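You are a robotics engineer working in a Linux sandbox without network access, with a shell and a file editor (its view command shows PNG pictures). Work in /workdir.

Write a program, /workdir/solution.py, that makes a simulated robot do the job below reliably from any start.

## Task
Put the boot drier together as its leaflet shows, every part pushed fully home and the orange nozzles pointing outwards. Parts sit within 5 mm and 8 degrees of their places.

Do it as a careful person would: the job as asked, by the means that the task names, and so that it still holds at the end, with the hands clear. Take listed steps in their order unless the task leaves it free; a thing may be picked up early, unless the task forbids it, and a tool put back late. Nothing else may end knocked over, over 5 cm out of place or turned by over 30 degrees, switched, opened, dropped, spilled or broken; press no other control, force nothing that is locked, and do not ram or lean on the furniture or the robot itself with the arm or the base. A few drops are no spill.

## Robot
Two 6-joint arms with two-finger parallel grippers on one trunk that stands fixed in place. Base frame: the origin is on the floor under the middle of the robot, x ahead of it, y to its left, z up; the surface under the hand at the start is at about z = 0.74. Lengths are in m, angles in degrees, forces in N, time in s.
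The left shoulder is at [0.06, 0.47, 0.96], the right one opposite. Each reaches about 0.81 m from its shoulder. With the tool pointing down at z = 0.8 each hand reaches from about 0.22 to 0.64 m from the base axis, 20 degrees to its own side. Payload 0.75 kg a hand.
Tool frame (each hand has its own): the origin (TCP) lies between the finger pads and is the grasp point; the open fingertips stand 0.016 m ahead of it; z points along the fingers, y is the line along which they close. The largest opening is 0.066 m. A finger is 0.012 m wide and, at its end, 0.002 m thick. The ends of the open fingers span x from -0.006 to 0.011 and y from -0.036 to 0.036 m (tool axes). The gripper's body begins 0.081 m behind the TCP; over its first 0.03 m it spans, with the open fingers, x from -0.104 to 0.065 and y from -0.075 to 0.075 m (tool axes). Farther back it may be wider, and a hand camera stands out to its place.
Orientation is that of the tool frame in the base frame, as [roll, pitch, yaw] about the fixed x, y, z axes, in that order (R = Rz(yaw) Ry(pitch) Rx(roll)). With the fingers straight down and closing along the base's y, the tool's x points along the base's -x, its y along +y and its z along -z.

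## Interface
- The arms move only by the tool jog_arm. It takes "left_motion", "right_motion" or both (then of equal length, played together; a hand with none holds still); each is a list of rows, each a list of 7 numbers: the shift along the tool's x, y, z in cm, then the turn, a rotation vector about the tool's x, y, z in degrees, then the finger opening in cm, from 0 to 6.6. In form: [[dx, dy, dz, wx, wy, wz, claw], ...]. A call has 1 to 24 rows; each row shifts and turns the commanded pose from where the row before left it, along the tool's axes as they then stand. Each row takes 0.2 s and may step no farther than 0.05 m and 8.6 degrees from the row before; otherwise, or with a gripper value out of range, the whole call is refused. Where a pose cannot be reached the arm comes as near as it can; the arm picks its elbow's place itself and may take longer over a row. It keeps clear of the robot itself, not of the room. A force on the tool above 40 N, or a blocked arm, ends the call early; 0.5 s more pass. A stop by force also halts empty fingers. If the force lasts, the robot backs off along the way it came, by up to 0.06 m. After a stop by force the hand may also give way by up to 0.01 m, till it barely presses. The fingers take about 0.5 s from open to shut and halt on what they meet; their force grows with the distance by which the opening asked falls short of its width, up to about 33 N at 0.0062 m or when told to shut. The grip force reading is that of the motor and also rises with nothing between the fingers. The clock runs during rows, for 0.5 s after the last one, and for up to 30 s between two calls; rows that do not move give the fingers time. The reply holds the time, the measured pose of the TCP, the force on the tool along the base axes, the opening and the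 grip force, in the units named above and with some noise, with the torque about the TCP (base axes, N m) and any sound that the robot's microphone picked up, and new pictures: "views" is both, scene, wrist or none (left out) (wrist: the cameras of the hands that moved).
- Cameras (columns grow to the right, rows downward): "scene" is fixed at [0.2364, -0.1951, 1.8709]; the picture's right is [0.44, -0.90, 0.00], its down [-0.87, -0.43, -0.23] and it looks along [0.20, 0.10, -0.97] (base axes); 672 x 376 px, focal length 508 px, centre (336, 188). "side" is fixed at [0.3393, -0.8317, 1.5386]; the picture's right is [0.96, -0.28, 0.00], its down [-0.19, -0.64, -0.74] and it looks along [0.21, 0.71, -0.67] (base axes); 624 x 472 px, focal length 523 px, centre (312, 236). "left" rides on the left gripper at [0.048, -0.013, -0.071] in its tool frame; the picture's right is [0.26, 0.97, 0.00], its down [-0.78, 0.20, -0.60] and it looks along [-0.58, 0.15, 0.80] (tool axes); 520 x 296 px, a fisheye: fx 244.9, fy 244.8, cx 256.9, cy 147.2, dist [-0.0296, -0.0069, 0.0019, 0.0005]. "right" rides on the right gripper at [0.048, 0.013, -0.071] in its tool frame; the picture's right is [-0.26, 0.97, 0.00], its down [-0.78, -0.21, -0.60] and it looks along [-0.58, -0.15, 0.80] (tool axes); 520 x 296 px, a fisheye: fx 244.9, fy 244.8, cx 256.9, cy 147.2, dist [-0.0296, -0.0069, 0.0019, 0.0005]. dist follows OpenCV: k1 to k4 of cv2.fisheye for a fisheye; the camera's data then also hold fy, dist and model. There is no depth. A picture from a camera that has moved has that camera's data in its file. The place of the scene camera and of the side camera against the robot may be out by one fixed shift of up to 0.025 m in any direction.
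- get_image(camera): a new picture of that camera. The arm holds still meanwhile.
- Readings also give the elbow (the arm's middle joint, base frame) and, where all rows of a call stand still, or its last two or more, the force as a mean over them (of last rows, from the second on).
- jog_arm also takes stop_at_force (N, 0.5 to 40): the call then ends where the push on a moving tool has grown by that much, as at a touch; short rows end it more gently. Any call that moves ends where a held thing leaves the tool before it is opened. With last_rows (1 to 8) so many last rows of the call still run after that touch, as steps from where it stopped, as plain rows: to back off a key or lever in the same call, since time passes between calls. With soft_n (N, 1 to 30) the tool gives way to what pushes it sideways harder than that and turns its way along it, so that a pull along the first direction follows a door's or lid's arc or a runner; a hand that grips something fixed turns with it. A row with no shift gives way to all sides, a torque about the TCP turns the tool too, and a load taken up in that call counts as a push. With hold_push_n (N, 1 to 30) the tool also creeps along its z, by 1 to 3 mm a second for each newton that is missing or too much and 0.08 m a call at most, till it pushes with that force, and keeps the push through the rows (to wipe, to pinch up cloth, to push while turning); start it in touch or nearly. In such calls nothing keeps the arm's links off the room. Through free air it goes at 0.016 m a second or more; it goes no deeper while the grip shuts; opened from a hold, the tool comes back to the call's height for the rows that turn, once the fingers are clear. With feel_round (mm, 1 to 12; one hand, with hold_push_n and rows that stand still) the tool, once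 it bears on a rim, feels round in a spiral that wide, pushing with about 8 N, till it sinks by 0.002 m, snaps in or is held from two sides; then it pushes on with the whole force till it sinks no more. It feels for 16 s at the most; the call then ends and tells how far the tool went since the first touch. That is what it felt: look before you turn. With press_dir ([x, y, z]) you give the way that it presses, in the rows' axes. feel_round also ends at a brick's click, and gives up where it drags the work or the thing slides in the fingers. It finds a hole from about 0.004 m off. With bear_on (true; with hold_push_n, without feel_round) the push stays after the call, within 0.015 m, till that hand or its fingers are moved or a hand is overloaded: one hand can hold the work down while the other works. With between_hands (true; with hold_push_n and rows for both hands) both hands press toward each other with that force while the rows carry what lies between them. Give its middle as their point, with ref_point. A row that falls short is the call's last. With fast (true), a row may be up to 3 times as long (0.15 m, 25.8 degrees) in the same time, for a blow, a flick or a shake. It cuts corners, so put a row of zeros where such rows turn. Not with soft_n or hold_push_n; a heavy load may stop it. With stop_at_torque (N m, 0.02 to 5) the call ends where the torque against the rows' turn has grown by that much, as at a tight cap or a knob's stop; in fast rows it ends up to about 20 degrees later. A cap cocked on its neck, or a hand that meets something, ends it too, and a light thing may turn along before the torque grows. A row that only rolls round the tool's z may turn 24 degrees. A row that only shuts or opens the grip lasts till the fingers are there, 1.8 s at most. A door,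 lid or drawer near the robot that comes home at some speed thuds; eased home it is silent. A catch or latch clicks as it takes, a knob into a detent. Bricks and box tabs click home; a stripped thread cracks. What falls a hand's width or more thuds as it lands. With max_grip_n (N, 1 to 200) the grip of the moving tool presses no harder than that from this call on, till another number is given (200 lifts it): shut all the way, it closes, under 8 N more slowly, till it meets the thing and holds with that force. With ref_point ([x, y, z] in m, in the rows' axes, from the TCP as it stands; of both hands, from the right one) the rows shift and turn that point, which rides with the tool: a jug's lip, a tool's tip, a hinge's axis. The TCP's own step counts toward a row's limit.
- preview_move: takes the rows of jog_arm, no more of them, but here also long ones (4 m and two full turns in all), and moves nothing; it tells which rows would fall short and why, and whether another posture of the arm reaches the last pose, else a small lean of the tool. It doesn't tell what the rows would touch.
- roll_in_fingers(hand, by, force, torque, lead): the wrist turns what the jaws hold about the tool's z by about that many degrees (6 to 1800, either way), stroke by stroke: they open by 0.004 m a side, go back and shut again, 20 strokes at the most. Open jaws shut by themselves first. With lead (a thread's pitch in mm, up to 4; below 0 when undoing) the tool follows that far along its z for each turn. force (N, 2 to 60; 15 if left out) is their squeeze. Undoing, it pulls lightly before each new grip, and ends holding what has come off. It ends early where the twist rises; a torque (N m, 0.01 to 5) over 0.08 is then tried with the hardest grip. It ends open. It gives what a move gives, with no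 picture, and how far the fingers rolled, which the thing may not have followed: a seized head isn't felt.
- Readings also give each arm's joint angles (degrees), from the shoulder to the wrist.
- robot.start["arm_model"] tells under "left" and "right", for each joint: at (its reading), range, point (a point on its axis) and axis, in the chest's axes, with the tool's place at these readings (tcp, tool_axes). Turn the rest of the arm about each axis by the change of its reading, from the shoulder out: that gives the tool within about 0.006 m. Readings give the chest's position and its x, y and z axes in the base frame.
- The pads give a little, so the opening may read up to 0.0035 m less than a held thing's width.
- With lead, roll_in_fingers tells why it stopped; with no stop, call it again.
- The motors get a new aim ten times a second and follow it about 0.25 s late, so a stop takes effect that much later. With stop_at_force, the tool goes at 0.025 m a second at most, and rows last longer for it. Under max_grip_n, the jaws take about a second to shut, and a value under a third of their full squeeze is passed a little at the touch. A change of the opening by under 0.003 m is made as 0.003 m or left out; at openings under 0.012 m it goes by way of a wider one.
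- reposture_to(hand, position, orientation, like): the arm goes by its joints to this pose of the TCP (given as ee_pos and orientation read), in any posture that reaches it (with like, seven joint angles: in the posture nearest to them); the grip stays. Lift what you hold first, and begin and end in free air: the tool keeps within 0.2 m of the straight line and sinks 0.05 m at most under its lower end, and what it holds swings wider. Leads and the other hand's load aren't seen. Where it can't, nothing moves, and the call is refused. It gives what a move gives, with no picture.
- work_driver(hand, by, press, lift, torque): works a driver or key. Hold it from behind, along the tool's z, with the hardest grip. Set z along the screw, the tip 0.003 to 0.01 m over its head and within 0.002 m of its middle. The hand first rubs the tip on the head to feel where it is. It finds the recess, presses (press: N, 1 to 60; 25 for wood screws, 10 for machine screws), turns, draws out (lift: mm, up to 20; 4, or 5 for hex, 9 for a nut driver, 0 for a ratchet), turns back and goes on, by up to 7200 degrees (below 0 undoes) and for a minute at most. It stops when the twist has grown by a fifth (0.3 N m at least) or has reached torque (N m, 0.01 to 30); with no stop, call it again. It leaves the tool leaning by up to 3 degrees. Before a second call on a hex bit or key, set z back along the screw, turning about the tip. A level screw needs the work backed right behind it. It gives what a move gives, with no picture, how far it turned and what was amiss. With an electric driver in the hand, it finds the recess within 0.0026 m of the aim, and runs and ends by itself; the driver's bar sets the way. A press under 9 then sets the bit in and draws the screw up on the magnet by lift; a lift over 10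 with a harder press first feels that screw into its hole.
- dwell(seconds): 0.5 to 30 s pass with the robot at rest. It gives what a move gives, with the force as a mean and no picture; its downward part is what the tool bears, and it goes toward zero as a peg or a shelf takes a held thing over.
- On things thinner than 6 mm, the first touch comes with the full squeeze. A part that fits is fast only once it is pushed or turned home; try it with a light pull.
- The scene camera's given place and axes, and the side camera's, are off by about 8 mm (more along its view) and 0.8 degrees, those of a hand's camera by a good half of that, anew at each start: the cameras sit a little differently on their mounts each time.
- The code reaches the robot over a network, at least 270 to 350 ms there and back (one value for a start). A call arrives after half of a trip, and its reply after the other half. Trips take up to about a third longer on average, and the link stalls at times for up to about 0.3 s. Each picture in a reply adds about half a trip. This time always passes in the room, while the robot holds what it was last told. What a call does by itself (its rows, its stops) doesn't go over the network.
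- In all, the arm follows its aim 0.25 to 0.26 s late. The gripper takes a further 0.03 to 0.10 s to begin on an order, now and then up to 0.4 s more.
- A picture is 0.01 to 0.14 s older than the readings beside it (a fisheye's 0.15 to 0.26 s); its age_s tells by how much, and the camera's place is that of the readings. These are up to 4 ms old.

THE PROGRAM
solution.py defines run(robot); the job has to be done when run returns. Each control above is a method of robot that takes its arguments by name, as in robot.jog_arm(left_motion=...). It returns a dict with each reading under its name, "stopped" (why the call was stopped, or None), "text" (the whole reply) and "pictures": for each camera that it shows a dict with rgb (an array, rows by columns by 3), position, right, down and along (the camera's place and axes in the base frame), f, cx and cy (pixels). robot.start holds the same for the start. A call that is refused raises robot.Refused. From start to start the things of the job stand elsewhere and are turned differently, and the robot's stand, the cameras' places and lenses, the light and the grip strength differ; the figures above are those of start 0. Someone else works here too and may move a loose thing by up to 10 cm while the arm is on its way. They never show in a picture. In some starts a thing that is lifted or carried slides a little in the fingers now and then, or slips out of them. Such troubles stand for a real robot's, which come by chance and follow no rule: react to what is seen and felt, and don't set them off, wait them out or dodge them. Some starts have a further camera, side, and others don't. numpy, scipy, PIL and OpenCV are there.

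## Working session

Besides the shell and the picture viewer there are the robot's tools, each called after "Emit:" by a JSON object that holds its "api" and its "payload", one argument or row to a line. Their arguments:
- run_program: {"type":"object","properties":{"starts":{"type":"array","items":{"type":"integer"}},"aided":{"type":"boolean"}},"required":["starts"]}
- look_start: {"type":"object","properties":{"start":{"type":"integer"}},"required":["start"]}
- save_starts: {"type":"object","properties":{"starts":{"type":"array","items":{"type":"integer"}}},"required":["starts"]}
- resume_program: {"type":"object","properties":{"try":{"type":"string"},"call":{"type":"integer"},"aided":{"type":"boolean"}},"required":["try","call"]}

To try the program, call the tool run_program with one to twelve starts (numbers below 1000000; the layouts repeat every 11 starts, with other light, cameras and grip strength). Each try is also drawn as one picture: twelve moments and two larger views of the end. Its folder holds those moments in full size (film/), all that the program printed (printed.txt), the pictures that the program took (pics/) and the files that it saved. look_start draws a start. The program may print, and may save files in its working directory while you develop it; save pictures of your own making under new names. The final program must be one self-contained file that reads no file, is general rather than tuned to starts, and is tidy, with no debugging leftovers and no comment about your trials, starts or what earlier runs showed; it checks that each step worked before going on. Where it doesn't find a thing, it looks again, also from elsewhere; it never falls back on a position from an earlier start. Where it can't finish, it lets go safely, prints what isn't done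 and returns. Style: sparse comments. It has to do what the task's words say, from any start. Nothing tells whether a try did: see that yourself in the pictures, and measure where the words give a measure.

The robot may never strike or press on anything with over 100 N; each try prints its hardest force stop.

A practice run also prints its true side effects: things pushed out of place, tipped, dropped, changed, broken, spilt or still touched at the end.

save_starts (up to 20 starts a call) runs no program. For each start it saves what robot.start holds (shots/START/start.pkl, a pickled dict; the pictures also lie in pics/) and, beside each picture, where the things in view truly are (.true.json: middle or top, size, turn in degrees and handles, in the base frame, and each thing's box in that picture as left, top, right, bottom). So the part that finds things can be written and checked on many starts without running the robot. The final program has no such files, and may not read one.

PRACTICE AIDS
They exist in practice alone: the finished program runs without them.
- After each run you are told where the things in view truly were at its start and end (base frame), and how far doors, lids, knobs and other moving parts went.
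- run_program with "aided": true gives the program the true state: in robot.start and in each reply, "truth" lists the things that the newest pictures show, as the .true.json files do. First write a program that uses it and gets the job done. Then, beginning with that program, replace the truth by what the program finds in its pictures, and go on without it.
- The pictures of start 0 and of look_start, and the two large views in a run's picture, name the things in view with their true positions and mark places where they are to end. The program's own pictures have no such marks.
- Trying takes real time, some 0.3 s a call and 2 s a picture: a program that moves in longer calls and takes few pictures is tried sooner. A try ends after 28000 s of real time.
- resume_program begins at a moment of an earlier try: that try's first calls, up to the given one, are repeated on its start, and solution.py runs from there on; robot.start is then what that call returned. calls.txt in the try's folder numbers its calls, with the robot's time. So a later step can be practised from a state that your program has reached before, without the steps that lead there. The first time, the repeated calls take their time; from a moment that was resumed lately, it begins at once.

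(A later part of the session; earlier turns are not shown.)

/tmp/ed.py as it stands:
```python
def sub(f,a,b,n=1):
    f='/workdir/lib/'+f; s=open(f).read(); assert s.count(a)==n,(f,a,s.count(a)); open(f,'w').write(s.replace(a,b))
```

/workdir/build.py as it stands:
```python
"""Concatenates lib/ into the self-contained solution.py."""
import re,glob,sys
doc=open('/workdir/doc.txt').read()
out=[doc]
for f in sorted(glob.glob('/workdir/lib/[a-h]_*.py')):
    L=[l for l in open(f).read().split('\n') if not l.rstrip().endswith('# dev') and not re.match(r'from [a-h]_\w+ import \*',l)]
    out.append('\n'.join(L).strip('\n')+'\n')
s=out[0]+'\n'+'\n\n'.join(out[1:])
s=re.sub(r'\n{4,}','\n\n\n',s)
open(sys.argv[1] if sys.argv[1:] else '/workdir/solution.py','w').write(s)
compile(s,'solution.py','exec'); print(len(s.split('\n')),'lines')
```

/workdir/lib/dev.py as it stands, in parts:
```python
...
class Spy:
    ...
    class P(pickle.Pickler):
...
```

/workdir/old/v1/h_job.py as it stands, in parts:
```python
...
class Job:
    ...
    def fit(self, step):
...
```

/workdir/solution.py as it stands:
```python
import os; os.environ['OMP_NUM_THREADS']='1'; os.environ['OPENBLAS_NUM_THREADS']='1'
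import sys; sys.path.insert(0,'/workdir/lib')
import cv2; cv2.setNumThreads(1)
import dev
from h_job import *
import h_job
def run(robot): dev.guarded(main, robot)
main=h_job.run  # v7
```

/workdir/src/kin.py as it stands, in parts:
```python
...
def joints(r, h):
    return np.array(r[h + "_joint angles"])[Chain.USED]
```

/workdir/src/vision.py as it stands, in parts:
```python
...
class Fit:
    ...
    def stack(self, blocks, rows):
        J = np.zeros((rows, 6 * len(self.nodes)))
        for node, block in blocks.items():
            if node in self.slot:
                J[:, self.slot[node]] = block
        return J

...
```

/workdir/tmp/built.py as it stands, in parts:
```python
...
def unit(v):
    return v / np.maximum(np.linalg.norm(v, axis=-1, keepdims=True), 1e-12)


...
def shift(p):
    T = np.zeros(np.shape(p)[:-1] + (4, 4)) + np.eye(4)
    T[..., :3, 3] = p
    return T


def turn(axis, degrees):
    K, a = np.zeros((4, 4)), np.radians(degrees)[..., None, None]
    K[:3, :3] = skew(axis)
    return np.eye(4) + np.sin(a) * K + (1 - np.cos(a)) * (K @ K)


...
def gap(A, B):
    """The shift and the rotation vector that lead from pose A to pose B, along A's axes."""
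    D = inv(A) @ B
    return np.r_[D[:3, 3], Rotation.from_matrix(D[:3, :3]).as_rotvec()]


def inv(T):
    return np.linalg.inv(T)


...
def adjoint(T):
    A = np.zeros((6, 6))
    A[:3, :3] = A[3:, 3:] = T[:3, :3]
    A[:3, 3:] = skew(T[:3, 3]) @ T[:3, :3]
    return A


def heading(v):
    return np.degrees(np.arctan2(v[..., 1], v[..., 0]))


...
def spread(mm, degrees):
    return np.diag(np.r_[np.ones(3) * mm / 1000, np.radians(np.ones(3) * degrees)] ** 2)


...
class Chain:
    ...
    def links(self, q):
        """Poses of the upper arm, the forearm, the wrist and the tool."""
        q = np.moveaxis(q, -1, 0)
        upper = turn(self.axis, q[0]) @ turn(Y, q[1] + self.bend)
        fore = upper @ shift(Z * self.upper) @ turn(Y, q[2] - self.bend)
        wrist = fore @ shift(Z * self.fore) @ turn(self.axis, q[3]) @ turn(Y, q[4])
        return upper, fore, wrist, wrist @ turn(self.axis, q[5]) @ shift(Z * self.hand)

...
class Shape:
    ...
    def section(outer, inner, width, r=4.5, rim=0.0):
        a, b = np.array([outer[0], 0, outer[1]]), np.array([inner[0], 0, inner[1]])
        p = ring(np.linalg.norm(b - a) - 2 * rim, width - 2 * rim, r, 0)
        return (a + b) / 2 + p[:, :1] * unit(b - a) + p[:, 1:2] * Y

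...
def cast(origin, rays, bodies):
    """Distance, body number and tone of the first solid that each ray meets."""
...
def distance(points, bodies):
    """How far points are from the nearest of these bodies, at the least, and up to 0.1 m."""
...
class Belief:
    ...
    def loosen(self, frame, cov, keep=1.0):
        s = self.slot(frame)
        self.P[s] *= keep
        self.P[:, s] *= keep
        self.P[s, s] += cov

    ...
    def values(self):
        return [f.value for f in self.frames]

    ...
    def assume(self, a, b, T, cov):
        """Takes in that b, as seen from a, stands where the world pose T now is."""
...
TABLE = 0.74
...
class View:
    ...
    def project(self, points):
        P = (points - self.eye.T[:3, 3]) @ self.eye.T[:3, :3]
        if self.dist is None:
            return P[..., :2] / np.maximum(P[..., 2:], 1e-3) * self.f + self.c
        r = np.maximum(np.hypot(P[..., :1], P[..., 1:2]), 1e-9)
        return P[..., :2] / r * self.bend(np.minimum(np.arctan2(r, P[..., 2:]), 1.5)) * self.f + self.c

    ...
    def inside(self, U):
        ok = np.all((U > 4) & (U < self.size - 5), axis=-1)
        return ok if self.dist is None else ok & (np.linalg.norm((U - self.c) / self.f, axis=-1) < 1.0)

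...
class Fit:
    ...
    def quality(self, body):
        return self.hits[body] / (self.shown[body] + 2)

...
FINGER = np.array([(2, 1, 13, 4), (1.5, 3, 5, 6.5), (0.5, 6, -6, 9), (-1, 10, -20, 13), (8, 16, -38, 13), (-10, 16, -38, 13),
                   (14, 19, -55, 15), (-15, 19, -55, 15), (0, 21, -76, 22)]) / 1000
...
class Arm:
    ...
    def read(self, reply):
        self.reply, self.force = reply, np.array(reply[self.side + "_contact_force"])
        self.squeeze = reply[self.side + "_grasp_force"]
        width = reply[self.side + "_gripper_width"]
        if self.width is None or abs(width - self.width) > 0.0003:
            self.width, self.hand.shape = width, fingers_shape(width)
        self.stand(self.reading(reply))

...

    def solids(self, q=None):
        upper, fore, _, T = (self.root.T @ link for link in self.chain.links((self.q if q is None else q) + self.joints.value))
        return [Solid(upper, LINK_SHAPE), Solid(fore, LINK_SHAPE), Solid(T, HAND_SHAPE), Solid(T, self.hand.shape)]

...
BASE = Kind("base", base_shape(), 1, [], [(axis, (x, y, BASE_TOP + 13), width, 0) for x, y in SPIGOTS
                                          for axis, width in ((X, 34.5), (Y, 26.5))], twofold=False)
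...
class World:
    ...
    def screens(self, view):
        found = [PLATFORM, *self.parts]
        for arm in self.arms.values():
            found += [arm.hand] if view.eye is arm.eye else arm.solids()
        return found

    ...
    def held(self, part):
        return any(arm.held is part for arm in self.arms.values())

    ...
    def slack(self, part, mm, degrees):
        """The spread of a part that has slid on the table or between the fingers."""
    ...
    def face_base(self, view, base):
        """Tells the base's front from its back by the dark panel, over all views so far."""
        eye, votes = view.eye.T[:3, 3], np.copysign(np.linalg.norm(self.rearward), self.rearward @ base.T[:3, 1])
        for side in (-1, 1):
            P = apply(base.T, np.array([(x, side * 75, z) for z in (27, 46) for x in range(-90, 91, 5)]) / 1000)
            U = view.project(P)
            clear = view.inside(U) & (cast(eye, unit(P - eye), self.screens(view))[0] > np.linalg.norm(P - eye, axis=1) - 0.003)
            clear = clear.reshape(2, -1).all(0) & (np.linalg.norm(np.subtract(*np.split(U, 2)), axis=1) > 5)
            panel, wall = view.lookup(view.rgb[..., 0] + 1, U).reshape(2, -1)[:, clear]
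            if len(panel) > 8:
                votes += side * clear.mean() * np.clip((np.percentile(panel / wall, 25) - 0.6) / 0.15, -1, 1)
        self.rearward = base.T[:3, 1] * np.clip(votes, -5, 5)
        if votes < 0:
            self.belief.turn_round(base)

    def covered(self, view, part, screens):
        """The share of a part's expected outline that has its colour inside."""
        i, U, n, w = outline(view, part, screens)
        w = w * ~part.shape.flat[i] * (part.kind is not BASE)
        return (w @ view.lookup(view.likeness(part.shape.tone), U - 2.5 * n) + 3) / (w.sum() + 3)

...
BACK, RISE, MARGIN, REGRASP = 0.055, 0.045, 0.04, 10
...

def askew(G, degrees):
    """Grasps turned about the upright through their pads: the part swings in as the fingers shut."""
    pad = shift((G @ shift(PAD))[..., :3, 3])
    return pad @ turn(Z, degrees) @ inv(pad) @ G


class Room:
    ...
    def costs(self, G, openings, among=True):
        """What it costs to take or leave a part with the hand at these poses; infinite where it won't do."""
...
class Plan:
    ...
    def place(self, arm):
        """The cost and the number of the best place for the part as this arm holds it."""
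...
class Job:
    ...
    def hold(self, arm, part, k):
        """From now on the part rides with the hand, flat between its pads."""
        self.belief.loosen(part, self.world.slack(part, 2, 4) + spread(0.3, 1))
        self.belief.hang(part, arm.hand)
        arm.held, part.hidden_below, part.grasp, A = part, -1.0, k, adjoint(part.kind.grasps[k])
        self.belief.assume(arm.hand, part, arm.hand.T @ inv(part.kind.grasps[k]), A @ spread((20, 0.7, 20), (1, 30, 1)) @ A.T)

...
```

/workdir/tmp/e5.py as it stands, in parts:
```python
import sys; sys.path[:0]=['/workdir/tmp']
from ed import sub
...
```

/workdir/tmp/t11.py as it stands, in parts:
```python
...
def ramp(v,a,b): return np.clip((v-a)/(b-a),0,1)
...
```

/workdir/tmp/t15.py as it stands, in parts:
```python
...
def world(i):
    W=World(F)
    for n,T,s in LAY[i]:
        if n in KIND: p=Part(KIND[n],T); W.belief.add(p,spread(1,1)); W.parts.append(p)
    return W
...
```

```bash
cd /workdir && python - <<'E'
import ast,collections,re
s=open('tmp/built.py').read(); t=ast.parse(s)
loads=collections.Counter(); stores=collections.defaultdict(list)
for n in ast.walk(t):
    if isinstance(n,ast.Name):
        (loads.update([n.id]) if isinstance(n.ctx,ast.Load) else stores[n.id].append(n.lineno))
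    elif isinstance(n,ast.Attribute):
        (loads.update([n.attr]) if isinstance(n.ctx,ast.Load) else stores[n.attr].append(n.lineno))
    elif isinstance(n,(ast.FunctionDef,ast.ClassDef)): stores[n.name].append(n.lineno)
    elif isinstance(n,ast.alias): stores[n.asname or n.name].append(0)
print('unused globals/attrs',{k:v for k,v in stores.items() if not loads[k]})
for f in ast.walk(t):
    if isinstance(f,ast.FunctionDef):
        L={n.id for n in ast.walk(f) if isinstance(n,ast.Name) and isinstance(n.ctx,ast.Load)}
        S={n.id for n in ast.walk(f) if isinstance(n,ast.Name) and isinstance(n.ctx,ast.Store)}|{a.arg for a in f.args.args}
        if S-L-{'_','self'}: print(f.name,f.lineno,S-L-{'_','self'})
for lim in (120,125,130): print(lim,sum(len(l)>lim for l in s.split('\n')))
for i,l in enumerate(s.split('\n')):
    if len(l)>125: print(i+1,len(l),l.strip()[:150])
print(re.findall(r'.*(?:open\(|pickle|truth|trace|import os|import sys|np\.load|imread|imwrite).*',s))
E
```

```text
unused globals/attrs {'run': [1910], '_': [455, 848, 1313, 1554, 1601, 1718, 1783, 1886, 597, 625, 745, 745, 750, 1055, 1563, 1525, 1250]}
120 38
125 17
130 6
256 132 place([(18.6, 24.7, -40), (18.6, 26, -40), (-27.7, 6.8, -56), (-27.7, 33.5, -56), (18.6, 8, -56), (18.6, 26, -56)]))
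257 126 S.solid(place([(17.4 + 9 * np.cos(a), y, -49.8 + 9 * np.sin(a)) for a in np.arange(18) * np.pi / 9 for y in (8, 26)]))
504 131 ramp(np.minimum(g, b + 0.02) - r, 0.09, 0.14), ramp(g - np.maximum(r, b), 0.04, 0.08), 1 - plain]
628 128 grid = np.stack(np.meshgrid(*[np.arange(-int(span * s / step), int(span * s / step) + 1) * step / s for s in size]), -1)
750 127 upper, fore, _, T = (self.root.T @ link for link in self.chain.links((self.q if q is None else q) + self.joints.value))
927 129 [(X, (0, 0, 53), 11.5, 0), (Y, (0, 0, 52), 35.5, 3.5), (Y, (0, 0, 51), 35.5, 6, 6), (Y, (0, 0, 51), 35.5, 14, 8.5),
1090 128 clear = view.inside(U) & (cast(eye, unit(P - eye), self.screens(view))[0] > np.linalg.norm(P - eye, axis=1) - 0.003)
1149 127 seen = shown[3] @ ~kind.shape.flat[shown[0]] / (free[3] @ ~kind.shape.flat[free[0]] + 1) * view.inside(whole[1]).mean()
1160 134 self.hints = [(kind, T) for kind, T in self.hints if not (kind in self.missing() and self.probe(view, kind, T, keep=True)[1])]
1268 128 return np.where(hard < floor, np.inf, 1 + 30 * np.maximum(1 - hard / MARGIN, 0) ** 2 + 300 * np.maximum(0.02 - over, 0))
1309 126 self.places = np.array([*seats] + [shift(p) @ turn(Z, a) @ R for p, a, R in product(spots, range(0, 360, 30), rests)])
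1356 131 spots = np.array([(x, y, TABLE) for x, y in product((0.28, 0.37, 0.47), (-0.42, -0.33, -0.24, -0.07, 0.07, 0.24, 0.33, 0.42))])
1357 130 free = distance(spots + Z * 0.03, [p for p in world.parts if p is not part]) > 0.03 + np.ptp(part.shape.V, axis=0).max() / 2.4
1363 131 near = [p for p in world.parts if p.parent is None and p.kind is not BASE and 0 < np.linalg.norm((p.T - part.T)[:2, 3]) < 0.14]
1459 141 self.calibrated = {arm for side, arm in self.arms.items() if self.world.calibrate(arm, View(robot.start["pictures"][side], arm.eye))}
1596 126 self.belief.assume(arm.hand, part, arm.hand.T @ inv(part.kind.grasps[k]), A @ spread((20, 0.7, 20), (1, 30, 1)) @ A.T)
1745 127 """Sets the held part into its opening. Where it lands on the rim, feels round, then tries the next likeliest place."""
[]
```

```bash
cd /workdir && awk 'length>120 && !/# dev$/ {print FILENAME":"FNR": "$0}' lib/[a-h]_*.py; cat tmp/ed.py; python -c "import black" 2>&1; python -c "import yapf" 2>&1; python -c "import autopep8" 2>&1
```

```text
lib/a_geometry.py:129:         return np.stack([s * heading(w), lift, elbow, s * heading(M[..., :2, 2]), acos(M[..., 2, 2]), s * roll], -1), left
lib/b_shapes.py:99:     R = [ring(42, 34, 4.5, 0), ring(42, 34, 4.5, 23), section((-17, 43), (20.5, 30), 34), section((-5, 58), (24, 39.5), 36),
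lib/b_shapes.py:120:                 place([(18.6, 24.7, -40), (18.6, 26, -40), (-27.7, 6.8, -56), (-27.7, 33.5, -56), (18.6, 8, -56), (18.6, 26, -56)]))
lib/b_shapes.py:121:         S.solid(place([(17.4 + 9 * np.cos(a), y, -49.8 + 9 * np.sin(a)) for a in np.arange(18) * np.pi / 9 for y in (8, 26)]))
lib/d_vision.py:86:             plain, yellow = ramp(np.ptp(C, axis=0), 0.16, 0.10), (g - b) * (0.6 - 0.3 * ramp(self.rgb[..., 0], 225, 245))
lib/d_vision.py:89:                                   ramp(np.minimum(g, b + 0.02) - r, 0.09, 0.14), ramp(g - np.maximum(r, b), 0.04, 0.08), 1 - plain]
lib/d_vision.py:205:             found.append((U, np.concatenate([J, np.cross(P[:, None], J)], -1) @ self.root[body], n, w, body.shape.tones[i]))
lib/d_vision.py:213:         grid = np.stack(np.meshgrid(*[np.arange(-int(span * s / step), int(span * s / step) + 1) * step / s for s in size]), -1)
lib/d_vision.py:226:             if sum(self.hits.values()) > 0.72 * sum(self.shown.values()) or (attempt % 2 and not np.isfinite(score.max())):
lib/e_arm.py:15: FINGER = np.array([(2, 1, 13, 4), (1.5, 3, 5, 6.5), (0.5, 6, -6, 9), (-1, 10, -20, 13), (8, 16, -38, 13), (-10, 16, -38, 13),
lib/e_arm.py:92:         upper, fore, _, T = (self.root.T @ link for link in self.chain.links((self.q if q is None else q) + self.joints.value))
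lib/e_arm.py:184:             cost = np.sum((e - J @ step) ** 2) + np.sum(((0.03 + 0.15 * crossing) * np.linalg.norm(J[:, free], axis=0)) ** 2)
lib/f_world.py:8:     """A sort of part: its shape, the ways it can lie, and the ways to take it. Only a central grasp can push it home."""
lib/f_world.py:53:               [(X, (0, 0, 53), 11.5, 0), (Y, (0, 0, 52), 35.5, 3.5), (Y, (0, 0, 51), 35.5, 6, 6), (Y, (0, 0, 51), 35.5, 14, 8.5),
lib/f_world.py:176:         belief.loosen(part, self.slack(part, *((7, 10) if part.parent is None else (3, 6) if self.held(part) else (16, 18))))
lib/f_world.py:214:                 part.misses += (fit.quality(part) < 0.35 and not part.seated) + (self.covered(view, part, screens) < 0.4)
lib/f_world.py:224:             clear = view.inside(U) & (cast(eye, unit(P - eye), self.screens(view))[0] > np.linalg.norm(P - eye, axis=1) - 0.003)
lib/f_world.py:284:         seen = shown[3] @ ~kind.shape.flat[shown[0]] / (free[3] @ ~kind.shape.flat[free[0]] + 1) * view.inside(whole[1]).mean()
lib/f_world.py:285:         sound = fit.quality(part) > 0.6 and fit.shown[part] > 18 and seen > 0.6 and self.covered(view, part, screens) > 0.8
lib/f_world.py:296:         self.hints = [(kind, T) for kind, T in self.hints if not (kind in self.missing() and self.probe(view, kind, T, keep=True)[1])]
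lib/f_world.py:309:                     if len(tries) < 6 and not any(g[1] is k and np.linalg.norm(gap(U, g[2])[3:]) < 0.5 for k, U in tries):
lib/f_world.py:336:         mask = cv2.morphologyEx((self.coloured > 1.5 * self.plain + 0.5).astype(np.uint8), cv2.MORPH_OPEN, np.ones((5, 5)))
lib/g_plan.py:32:         own = np.linalg.norm(C[:, 2 * len(FINGER):-8, None] - C[:, None, -5:], axis=-1) - r[2 * len(FINGER):-8, None] - 0.025
lib/g_plan.py:59:             costs[k] = np.where(hard > 0.003, 3 * np.maximum(1 - room[k], 0) ** 2 + 10 * np.maximum(1 - hard / 0.02, 0) ** 2
lib/g_plan.py:65:         return np.where(hard < floor, np.inf, 1 + 30 * np.maximum(1 - hard / MARGIN, 0) ** 2 + 300 * np.maximum(0.02 - over, 0))
lib/g_plan.py:106:         self.places = np.array([*seats] + [shift(p) @ turn(Z, a) @ R for p, a, R in product(spots, range(0, 360, 30), rests)])
lib/g_plan.py:115:         """Where to set the held part down: level, as cocked as it has swung in the fingers, or else just as it hangs."""
lib/g_plan.py:122:         self.left = np.r_[left, left + 1 + (np.linalg.norm(gap(np.eye(4), swung)[3:]) / 0.13) ** 4, [2000] * len(hanging)]
lib/g_plan.py:154:     spots = np.array([(x, y, TABLE) for x, y in product((0.28, 0.37, 0.47), (-0.42, -0.33, -0.24, -0.07, 0.07, 0.24, 0.33, 0.42))])
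lib/g_plan.py:155:     free = distance(spots + Z * 0.03, [p for p in world.parts if p is not part]) > 0.03 + np.ptp(part.shape.V, axis=0).max() / 2.4
lib/g_plan.py:161:     near = [p for p in world.parts if p.parent is None and p.kind is not BASE and 0 < np.linalg.norm((p.T - part.T)[:2, 3]) < 0.14]
lib/g_plan.py:194:     costs = (np.abs(q[k] - arm.q) @ [1, 1, 1, 0.7, 0.7, 0.5] / 250 + np.maximum(1 - room[k], 0) ** 2 + np.abs(roll[k]) / 200
lib/h_job.py:7: SURVEY = [(0.56, 0.04), (0.55, 0.33), (0.55, -0.25), (0.47, -0.15), (0.55, 0.22), (0.52, -0.42), (0.55, 0.45), (0.63, -0.22),
lib/h_job.py:57:         self.calibrated = {arm for side, arm in self.arms.items() if self.world.calibrate(arm, View(robot.start["pictures"][side], arm.eye))}
lib/h_job.py:197:         self.belief.assume(arm.hand, part, arm.hand.T @ inv(part.kind.grasps[k]), A @ spread((20, 0.7, 20), (1, 30, 1)) @ A.T)
lib/h_job.py:240:         """Draws the base a stretch over the table: first in, past the trays, then aside to where both hands reach it."""
lib/h_job.py:357:         """Sets the held part into its opening. Where it lands on the rim, feels round, then tries the next likeliest place."""
lib/h_job.py:401:             if at[2] < -0.0055 or np.linalg.norm(at[:2]) > 0.007 or np.linalg.norm(arm.force) > 34 or arm.reply["stopped"]:
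def sub(f,a,b,n=1):
    f='/workdir/lib/'+f; s=open(f).read(); assert s.count(a)==n,(f,a,s.count(a)); open(f,'w').write(s.replace(a,b))
Traceback (most recent call last):
  File "<string>", line 1, in <module>
    import black
ModuleNotFoundError: No module named 'black'
Traceback (most recent call last):
  File "<string>", line 1, in <module>
    import yapf
ModuleNotFoundError: No module named 'yapf'
Traceback (most recent call last):
  File "<string>", line 1, in <module>
    import autopep8
ModuleNotFoundError: No module named 'autopep8'
```

```bash
cd /workdir && cat > tmp/wrap.py <<'E'
import sys; sys.path[:0]=['/workdir/tmp']
from ed import sub
sub('a_geometry.py','''        return np.stack([s * heading(w), lift, elbow, s * heading(M[..., :2, 2]), acos(M[..., 2, 2]), s * roll], -1), left''',
'''        wrist = s * heading(M[..., :2, 2]), acos(M[..., 2, 2]), s * roll
        return np.stack([s * heading(w), lift, elbow, *wrist], -1), left''')
sub('b_shapes.py','''section((-17, 43), (20.5, 30), 34), section((-5, 58), (24, 39.5), 36),
         section((12.5''','''section((-17, 43), (20.5, 30), 34),
         section((-5, 58), (24, 39.5), 36), section((12.5''')
sub('b_shapes.py','''(-27.7, 33.5, -56), (18.6, 8, -56), (18.6, 26, -56)]))''','''(-27.7, 33.5, -56),
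                       (18.6, 8, -56), (18.6, 26, -56)]))''')
sub('b_shapes.py','''np.sin(a)) for a in np.arange(18) * np.pi / 9 for y''','''np.sin(a))
                       for a in np.arange(18) * np.pi / 9 for y''')
sub('d_vision.py','''            plain, yellow = ramp(np.ptp(C, axis=0), 0.16, 0.10), (g - b)''','''            plain = ramp(np.ptp(C, axis=0), 0.16, 0.10)
            yellow = (g - b)''')
sub('d_vision.py','''0.09, 0.14), ramp(g - np.maximum''','''0.09, 0.14),
                                  ramp(g - np.maximum''')
sub('d_vision.py','''            found.append((U, np.concatenate([J, np.cross(P[:, None], J)], -1) @ self.root[body], n, w, body.shape.tones[i]))''',
'''            J = np.concatenate([J, np.cross(P[:, None], J)], -1)
            found.append((U, J @ self.root[body], n, w, body.shape.tones[i]))''')
sub('d_vision.py','''        grid = np.stack(np.meshgrid(*[np.arange(-int(span * s / step), int(span * s / step) + 1) * step / s for s in size]), -1)''',
'''        ticks = [np.arange(-int(span * s / step), int(span * s / step) + 1) * step / s for s in size]
        grid = np.stack(np.meshgrid(*ticks), -1)''')
sub('d_vision.py','''            if sum(self.hits.values()) > 0.72 * sum(self.shown.values()) or (attempt % 2 and not np.isfinite(score.max())):''',
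'''            convincing = sum(self.hits.values()) > 0.72 * sum(self.shown.values())
            if convincing or (attempt % 2 and not np.isfinite(score.max())):''')
sub('e_arm.py','''(8, 16, -38, 13), (-10, 16, -38, 13),
                   (14,''','''(8, 16, -38, 13),
                   (-10, 16, -38, 13), (14,''')
sub('e_arm.py','''    def solids(self, q=None):
        upper, fore, _, T = (self.root.T @ link for link in self.chain.links((self.q if q is None else q) + self.joints.value))''',
'''    def solids(self):
        upper, fore, _, T = (self.root.T @ link for link in self.chain.links(self.q + self.joints.value))''')
sub('e_arm.py','''            cost = np.sum((e - J @ step) ** 2) + np.sum(((0.03 + 0.15 * crossing) * np.linalg.norm(J[:, free], axis=0)) ** 2)
            best = min(best, (cost, mask, step))''','''            scatter = (0.03 + 0.15 * crossing) * np.linalg.norm(J[:, free], axis=0)
            best = min(best, (np.sum((e - J @ step) ** 2) + np.sum(scatter ** 2), mask, step))''')
sub('f_world.py','''"""A sort of part: its shape, the ways it can lie, and the ways to take it. Only a central grasp can push it home."""''',
'''"""A sort of part: its shape, how it can lie, and how it can be taken. Only a central grasp can push it home."""''')
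sub('f_world.py','''(Y, (0, 0, 52), 35.5, 3.5), (Y, (0, 0, 51), 35.5, 6, 6),''','''(Y, (0, 0, 52), 35.5, 3.5),
               (Y, (0, 0, 51), 35.5, 6, 6),''')
sub('f_world.py','''        belief.loosen(part, self.slack(part, *((7, 10) if part.parent is None else (3, 6) if self.held(part) else (16, 18))))''',
'''        mm, degrees = (7, 10) if part.parent is None else (3, 6) if self.held(part) else (16, 18)
        belief.loosen(part, self.slack(part, mm, degrees))''')
sub('f_world.py','''                part.misses += (fit.quality(part) < 0.35 and not part.seated) + (self.covered(view, part, screens) < 0.4)''',
'''                blank = self.covered(view, part, screens) < 0.4
                part.misses += (fit.quality(part) < 0.35 and not part.seated) + blank''')
sub('f_world.py','''            U = view.project(P)
            clear = view.inside(U) & (cast(eye, unit(P - eye), self.screens(view))[0] > np.linalg.norm(P - eye, axis=1) - 0.003)''',
'''            U, far = view.project(P), cast(eye, unit(P - eye), self.screens(view))[0]
            clear = view.inside(U) & (far > np.linalg.norm(P - eye, axis=1) - 0.003)''')
sub('f_world.py','''        seen = shown[3] @ ~kind.shape.flat[shown[0]] / (free[3] @ ~kind.shape.flat[free[0]] + 1) * view.inside(whole[1]).mean()
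        sound = fit.quality(part) > 0.6 and fit.shown[part] > 18 and seen > 0.6 and self.covered(view, part, screens) > 0.8''',
'''        unhidden = shown[3] @ ~kind.shape.flat[shown[0]] / (free[3] @ ~kind.shape.flat[free[0]] + 1)
        sound = (fit.quality(part) > 0.6 and fit.shown[part] > 18 and unhidden * view.inside(whole[1]).mean() > 0.6
                 and self.covered(view, part, screens) > 0.8)''')
sub('f_world.py','''in self.hints if not (kind in''','''in self.hints
                      if not (kind in''')
sub('f_world.py','''                    if len(tries) < 6 and not any(g[1] is k and np.linalg.norm(gap(U, g[2])[3:]) < 0.5 for k, U in tries):''',
'''                    alike = any(g[1] is k and np.linalg.norm(gap(U, g[2])[3:]) < 0.5 for k, U in tries)
                    if len(tries) < 6 and not alike:''')
sub('f_world.py','''        mask = cv2.morphologyEx((self.coloured > 1.5 * self.plain + 0.5).astype(np.uint8), cv2.MORPH_OPEN, np.ones((5, 5)))''',
'''        mask = (self.coloured > 1.5 * self.plain + 0.5).astype(np.uint8)
        mask = cv2.morphologyEx(mask, cv2.MORPH_OPEN, np.ones((5, 5)))''')
sub('g_plan.py','''        own = np.linalg.norm(C[:, 2 * len(FINGER):-8, None] - C[:, None, -5:], axis=-1) - r[2 * len(FINGER):-8, None] - 0.025''',
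'''        palm, forearm = slice(2 * len(FINGER), -8), slice(-5, None)
        own = np.linalg.norm(C[:, palm, None] - C[:, None, forearm], axis=-1) - r[palm, None] - 0.025''')
sub('g_plan.py','''            costs[k] = np.where(hard > 0.003, 3 * np.maximum(1 - room[k], 0) ** 2 + 10 * np.maximum(1 - hard / 0.02, 0) ** 2
                                + 100 * np.maximum(0.005 - over, 0), np.inf)''','''            cramped = 3 * lack(room[k]) + 10 * lack(hard / 0.02) + 100 * np.maximum(0.005 - over, 0)
            costs[k] = np.where(hard > 0.003, cramped, np.inf)''')
sub('g_plan.py','''30 * np.maximum(1 - hard / MARGIN, 0) ** 2 + 300''','''30 * lack(hard / MARGIN) + 300''')
sub('g_plan.py','''def askew(G''','''def lack(share):
    return np.maximum(1 - share, 0) ** 2


def askew(G''')
sub('g_plan.py','''        self.places = np.array([*seats] + [shift(p) @ turn(Z, a) @ R for p, a, R in product(spots, range(0, 360, 30), rests)])''',
'''        stops = [shift(p) @ turn(Z, a) @ R for p, a, R in product(spots, range(0, 360, 30), rests)]
        self.places = np.array([*seats, *stops])''')
sub('g_plan.py','''as cocked as it has swung in the fingers, or else just as it hangs."""''','''as cocked as it has swung in the fingers, or else as it hangs."""''')
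sub('g_plan.py','''        self.left = np.r_[left, left + 1 + (np.linalg.norm(gap(np.eye(4), swung)[3:]) / 0.13) ** 4, [2000] * len(hanging)]''',
'''        cocked = np.linalg.norm(gap(np.eye(4), swung)[3:])
        self.left = np.r_[left, left + 1 + (cocked / 0.13) ** 4, [2000] * len(hanging)]''')
sub('g_plan.py','''    spots = np.array([(x, y, TABLE) for x, y in product((0.28, 0.37, 0.47), (-0.42, -0.33, -0.24, -0.07, 0.07, 0.24, 0.33, 0.42))])
    free = distance(spots + Z * 0.03, [p for p in world.parts if p is not part]) > 0.03 + np.ptp(part.shape.V, axis=0).max() / 2.4''',
'''    spots = np.array([*product((0.28, 0.37, 0.47), (-0.42, -0.33, -0.24, -0.07, 0.07, 0.24, 0.33, 0.42), [TABLE])])
    size = np.ptp(part.shape.V, axis=0).max()
    free = distance(spots + Z * 0.03, [p for p in world.parts if p is not part]) > 0.03 + size / 2.4''')
sub('g_plan.py','''    near = [p for p in world.parts if p.parent is None and p.kind is not BASE and 0 < np.linalg.norm((p.T - part.T)[:2, 3]) < 0.14]''',
'''    loose = [p for p in world.parts if p.parent is None and p.kind is not BASE]
    near = [p for p in loose if 0 < np.linalg.norm((p.T - part.T)[:2, 3]) < 0.14]''')
sub('g_plan.py','''/ 250 + np.maximum(1 - room[k], 0) ** 2 + np.abs(roll[k]) / 200
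             + 4 * np.maximum(1 - hard / MARGIN, 0) ** 2 + 50''','''/ 250 + lack(room[k]) + np.abs(roll[k]) / 200
             + 4 * lack(hard / MARGIN) + 50''')
sub('h_job.py','''(0.55, 0.45), (0.63, -0.22),
          (0.36, -0.25)''','''(0.55, 0.45),
          (0.63, -0.22), (0.36, -0.25)''')
sub('h_job.py','''self.arms.items() if self.world.calibrate''','''self.arms.items()
                           if self.world.calibrate''')
sub('h_job.py','''        arm.held, part.hidden_below, part.grasp, A = part, -1.0, k, adjoint(part.kind.grasps[k])
        self.belief.assume(arm.hand, part, arm.hand.T @ inv(part.kind.grasps[k]), A @ spread((20, 0.7, 20), (1, 30, 1)) @ A.T)''',
'''        arm.held, part.hidden_below, part.grasp, G = part, -1.0, k, part.kind.grasps[k]
        flat = adjoint(G) @ spread((20, 0.7, 20), (1, 30, 1)) @ adjoint(G).T
        self.belief.assume(arm.hand, part, arm.hand.T @ inv(G), flat)''')
sub('h_job.py','''"""Draws the base a stretch over the table: first in, past the trays, then aside to where both hands reach it."""''',
'''"""Draws the base on by a stretch: first in, past the trays, then aside to where both hands reach it."""''')
sub('h_job.py','''"""Sets the held part into its opening. Where it lands on the rim, feels round, then tries the next likeliest place."""''',
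'''"""Sets the held part into its opening. On the rim it feels round, then tries the next likeliest place."""''')
sub('h_job.py','''            if at[2] < -0.0055 or np.linalg.norm(at[:2]) > 0.007 or np.linalg.norm(arm.force) > 34 or arm.reply["stopped"]:''',
'''            sliding = at[2] < -0.0055 or np.linalg.norm(at[:2]) > 0.007
            if sliding or np.linalg.norm(arm.force) > 34 or arm.reply["stopped"]:''')
E
python tmp/wrap.py && grep -n "solids(" lib/*.py; python build.py && awk 'length>120' solution.py | wc -l; diff tmp/built.py solution.py | grep -c '^>' ; grep -n "lack" solution.py | head -20; python -c "import solution"
```

```text
lib/e_arm.py:91:    def solids(self):
lib/f_world.py:133:            found += [arm.hand] if view.eye is arm.eye else arm.solids()
lib/g_plan.py:202:    screens = [PLATFORM, *world.parts] + ([] if alone else arm.other.solids())
1939 lines
0
74
792:        aims, slack = [], self.aim - self.q - self.sag
794:            before, slack = slack, np.where(np.abs(b - a) > 0.015, self.play * np.sign(b - a), slack)
795:            aims += [a + self.sag + slack] * bool(np.abs(slack - before).max() > 0.3) + [b + self.sag + slack]
1029:    def slack(self, part, mm, degrees):
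1056:        belief.loosen(part, self.slack(part, mm, degrees))
1231:def lack(share):
1282:            cramped = 3 * lack(room[k]) + 10 * lack(hard / 0.02) + 100 * np.maximum(0.005 - over, 0)
1288:        return np.where(hard < floor, np.inf, 1 + 30 * lack(hard / MARGIN) + 300 * np.maximum(0.02 - over, 0))
1420:    costs = (np.abs(q[k] - arm.q) @ [1, 1, 1, 0.7, 0.7, 0.5] / 250 + lack(room[k]) + np.abs(roll[k]) / 200
1421:             + 4 * lack(hard / MARGIN) + 50 * np.maximum(0.02 - over, 0))
1520:            self.belief.loosen(arm.held, world.slack(arm.held, 0.4, 0.7))
1596:            self.belief.loosen(part, self.world.slack(part, 0.5, 0.5))
1618:        self.belief.loosen(part, self.world.slack(part, 2, 4) + spread(0.3, 1))
1677:            self.belief.loosen(base, self.world.slack(base, 2, 2))
1687:            self.belief.loosen(base, self.world.slack(base, 4, 4 if moving else 10))
1732:        self.belief.loosen(part, self.world.slack(part, 1, 2))
1796:            self.belief.loosen(part, self.world.slack(part, 1, 3))
```

```bash
cd /workdir && python -c "
import numpy as np; print(True+np.True_, 0+(True+np.True_), np.False_+np.True_)
import sys; sys.path[:0]=['/workdir/tmp']; from ed import sub
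sub('f_world.py','part.misses += (fit.quality(part) < 0.35 and not part.seated) + blank','part.misses += bool(blank or fit.quality(part) < 0.35 and not part.seated)')
" && python build.py && cp solution.py old/built_v7.py && md5sum solution.py
```

```text
True 1 True
1939 lines
c83bb60048b767d44ae49785220ab732  solution.py
```

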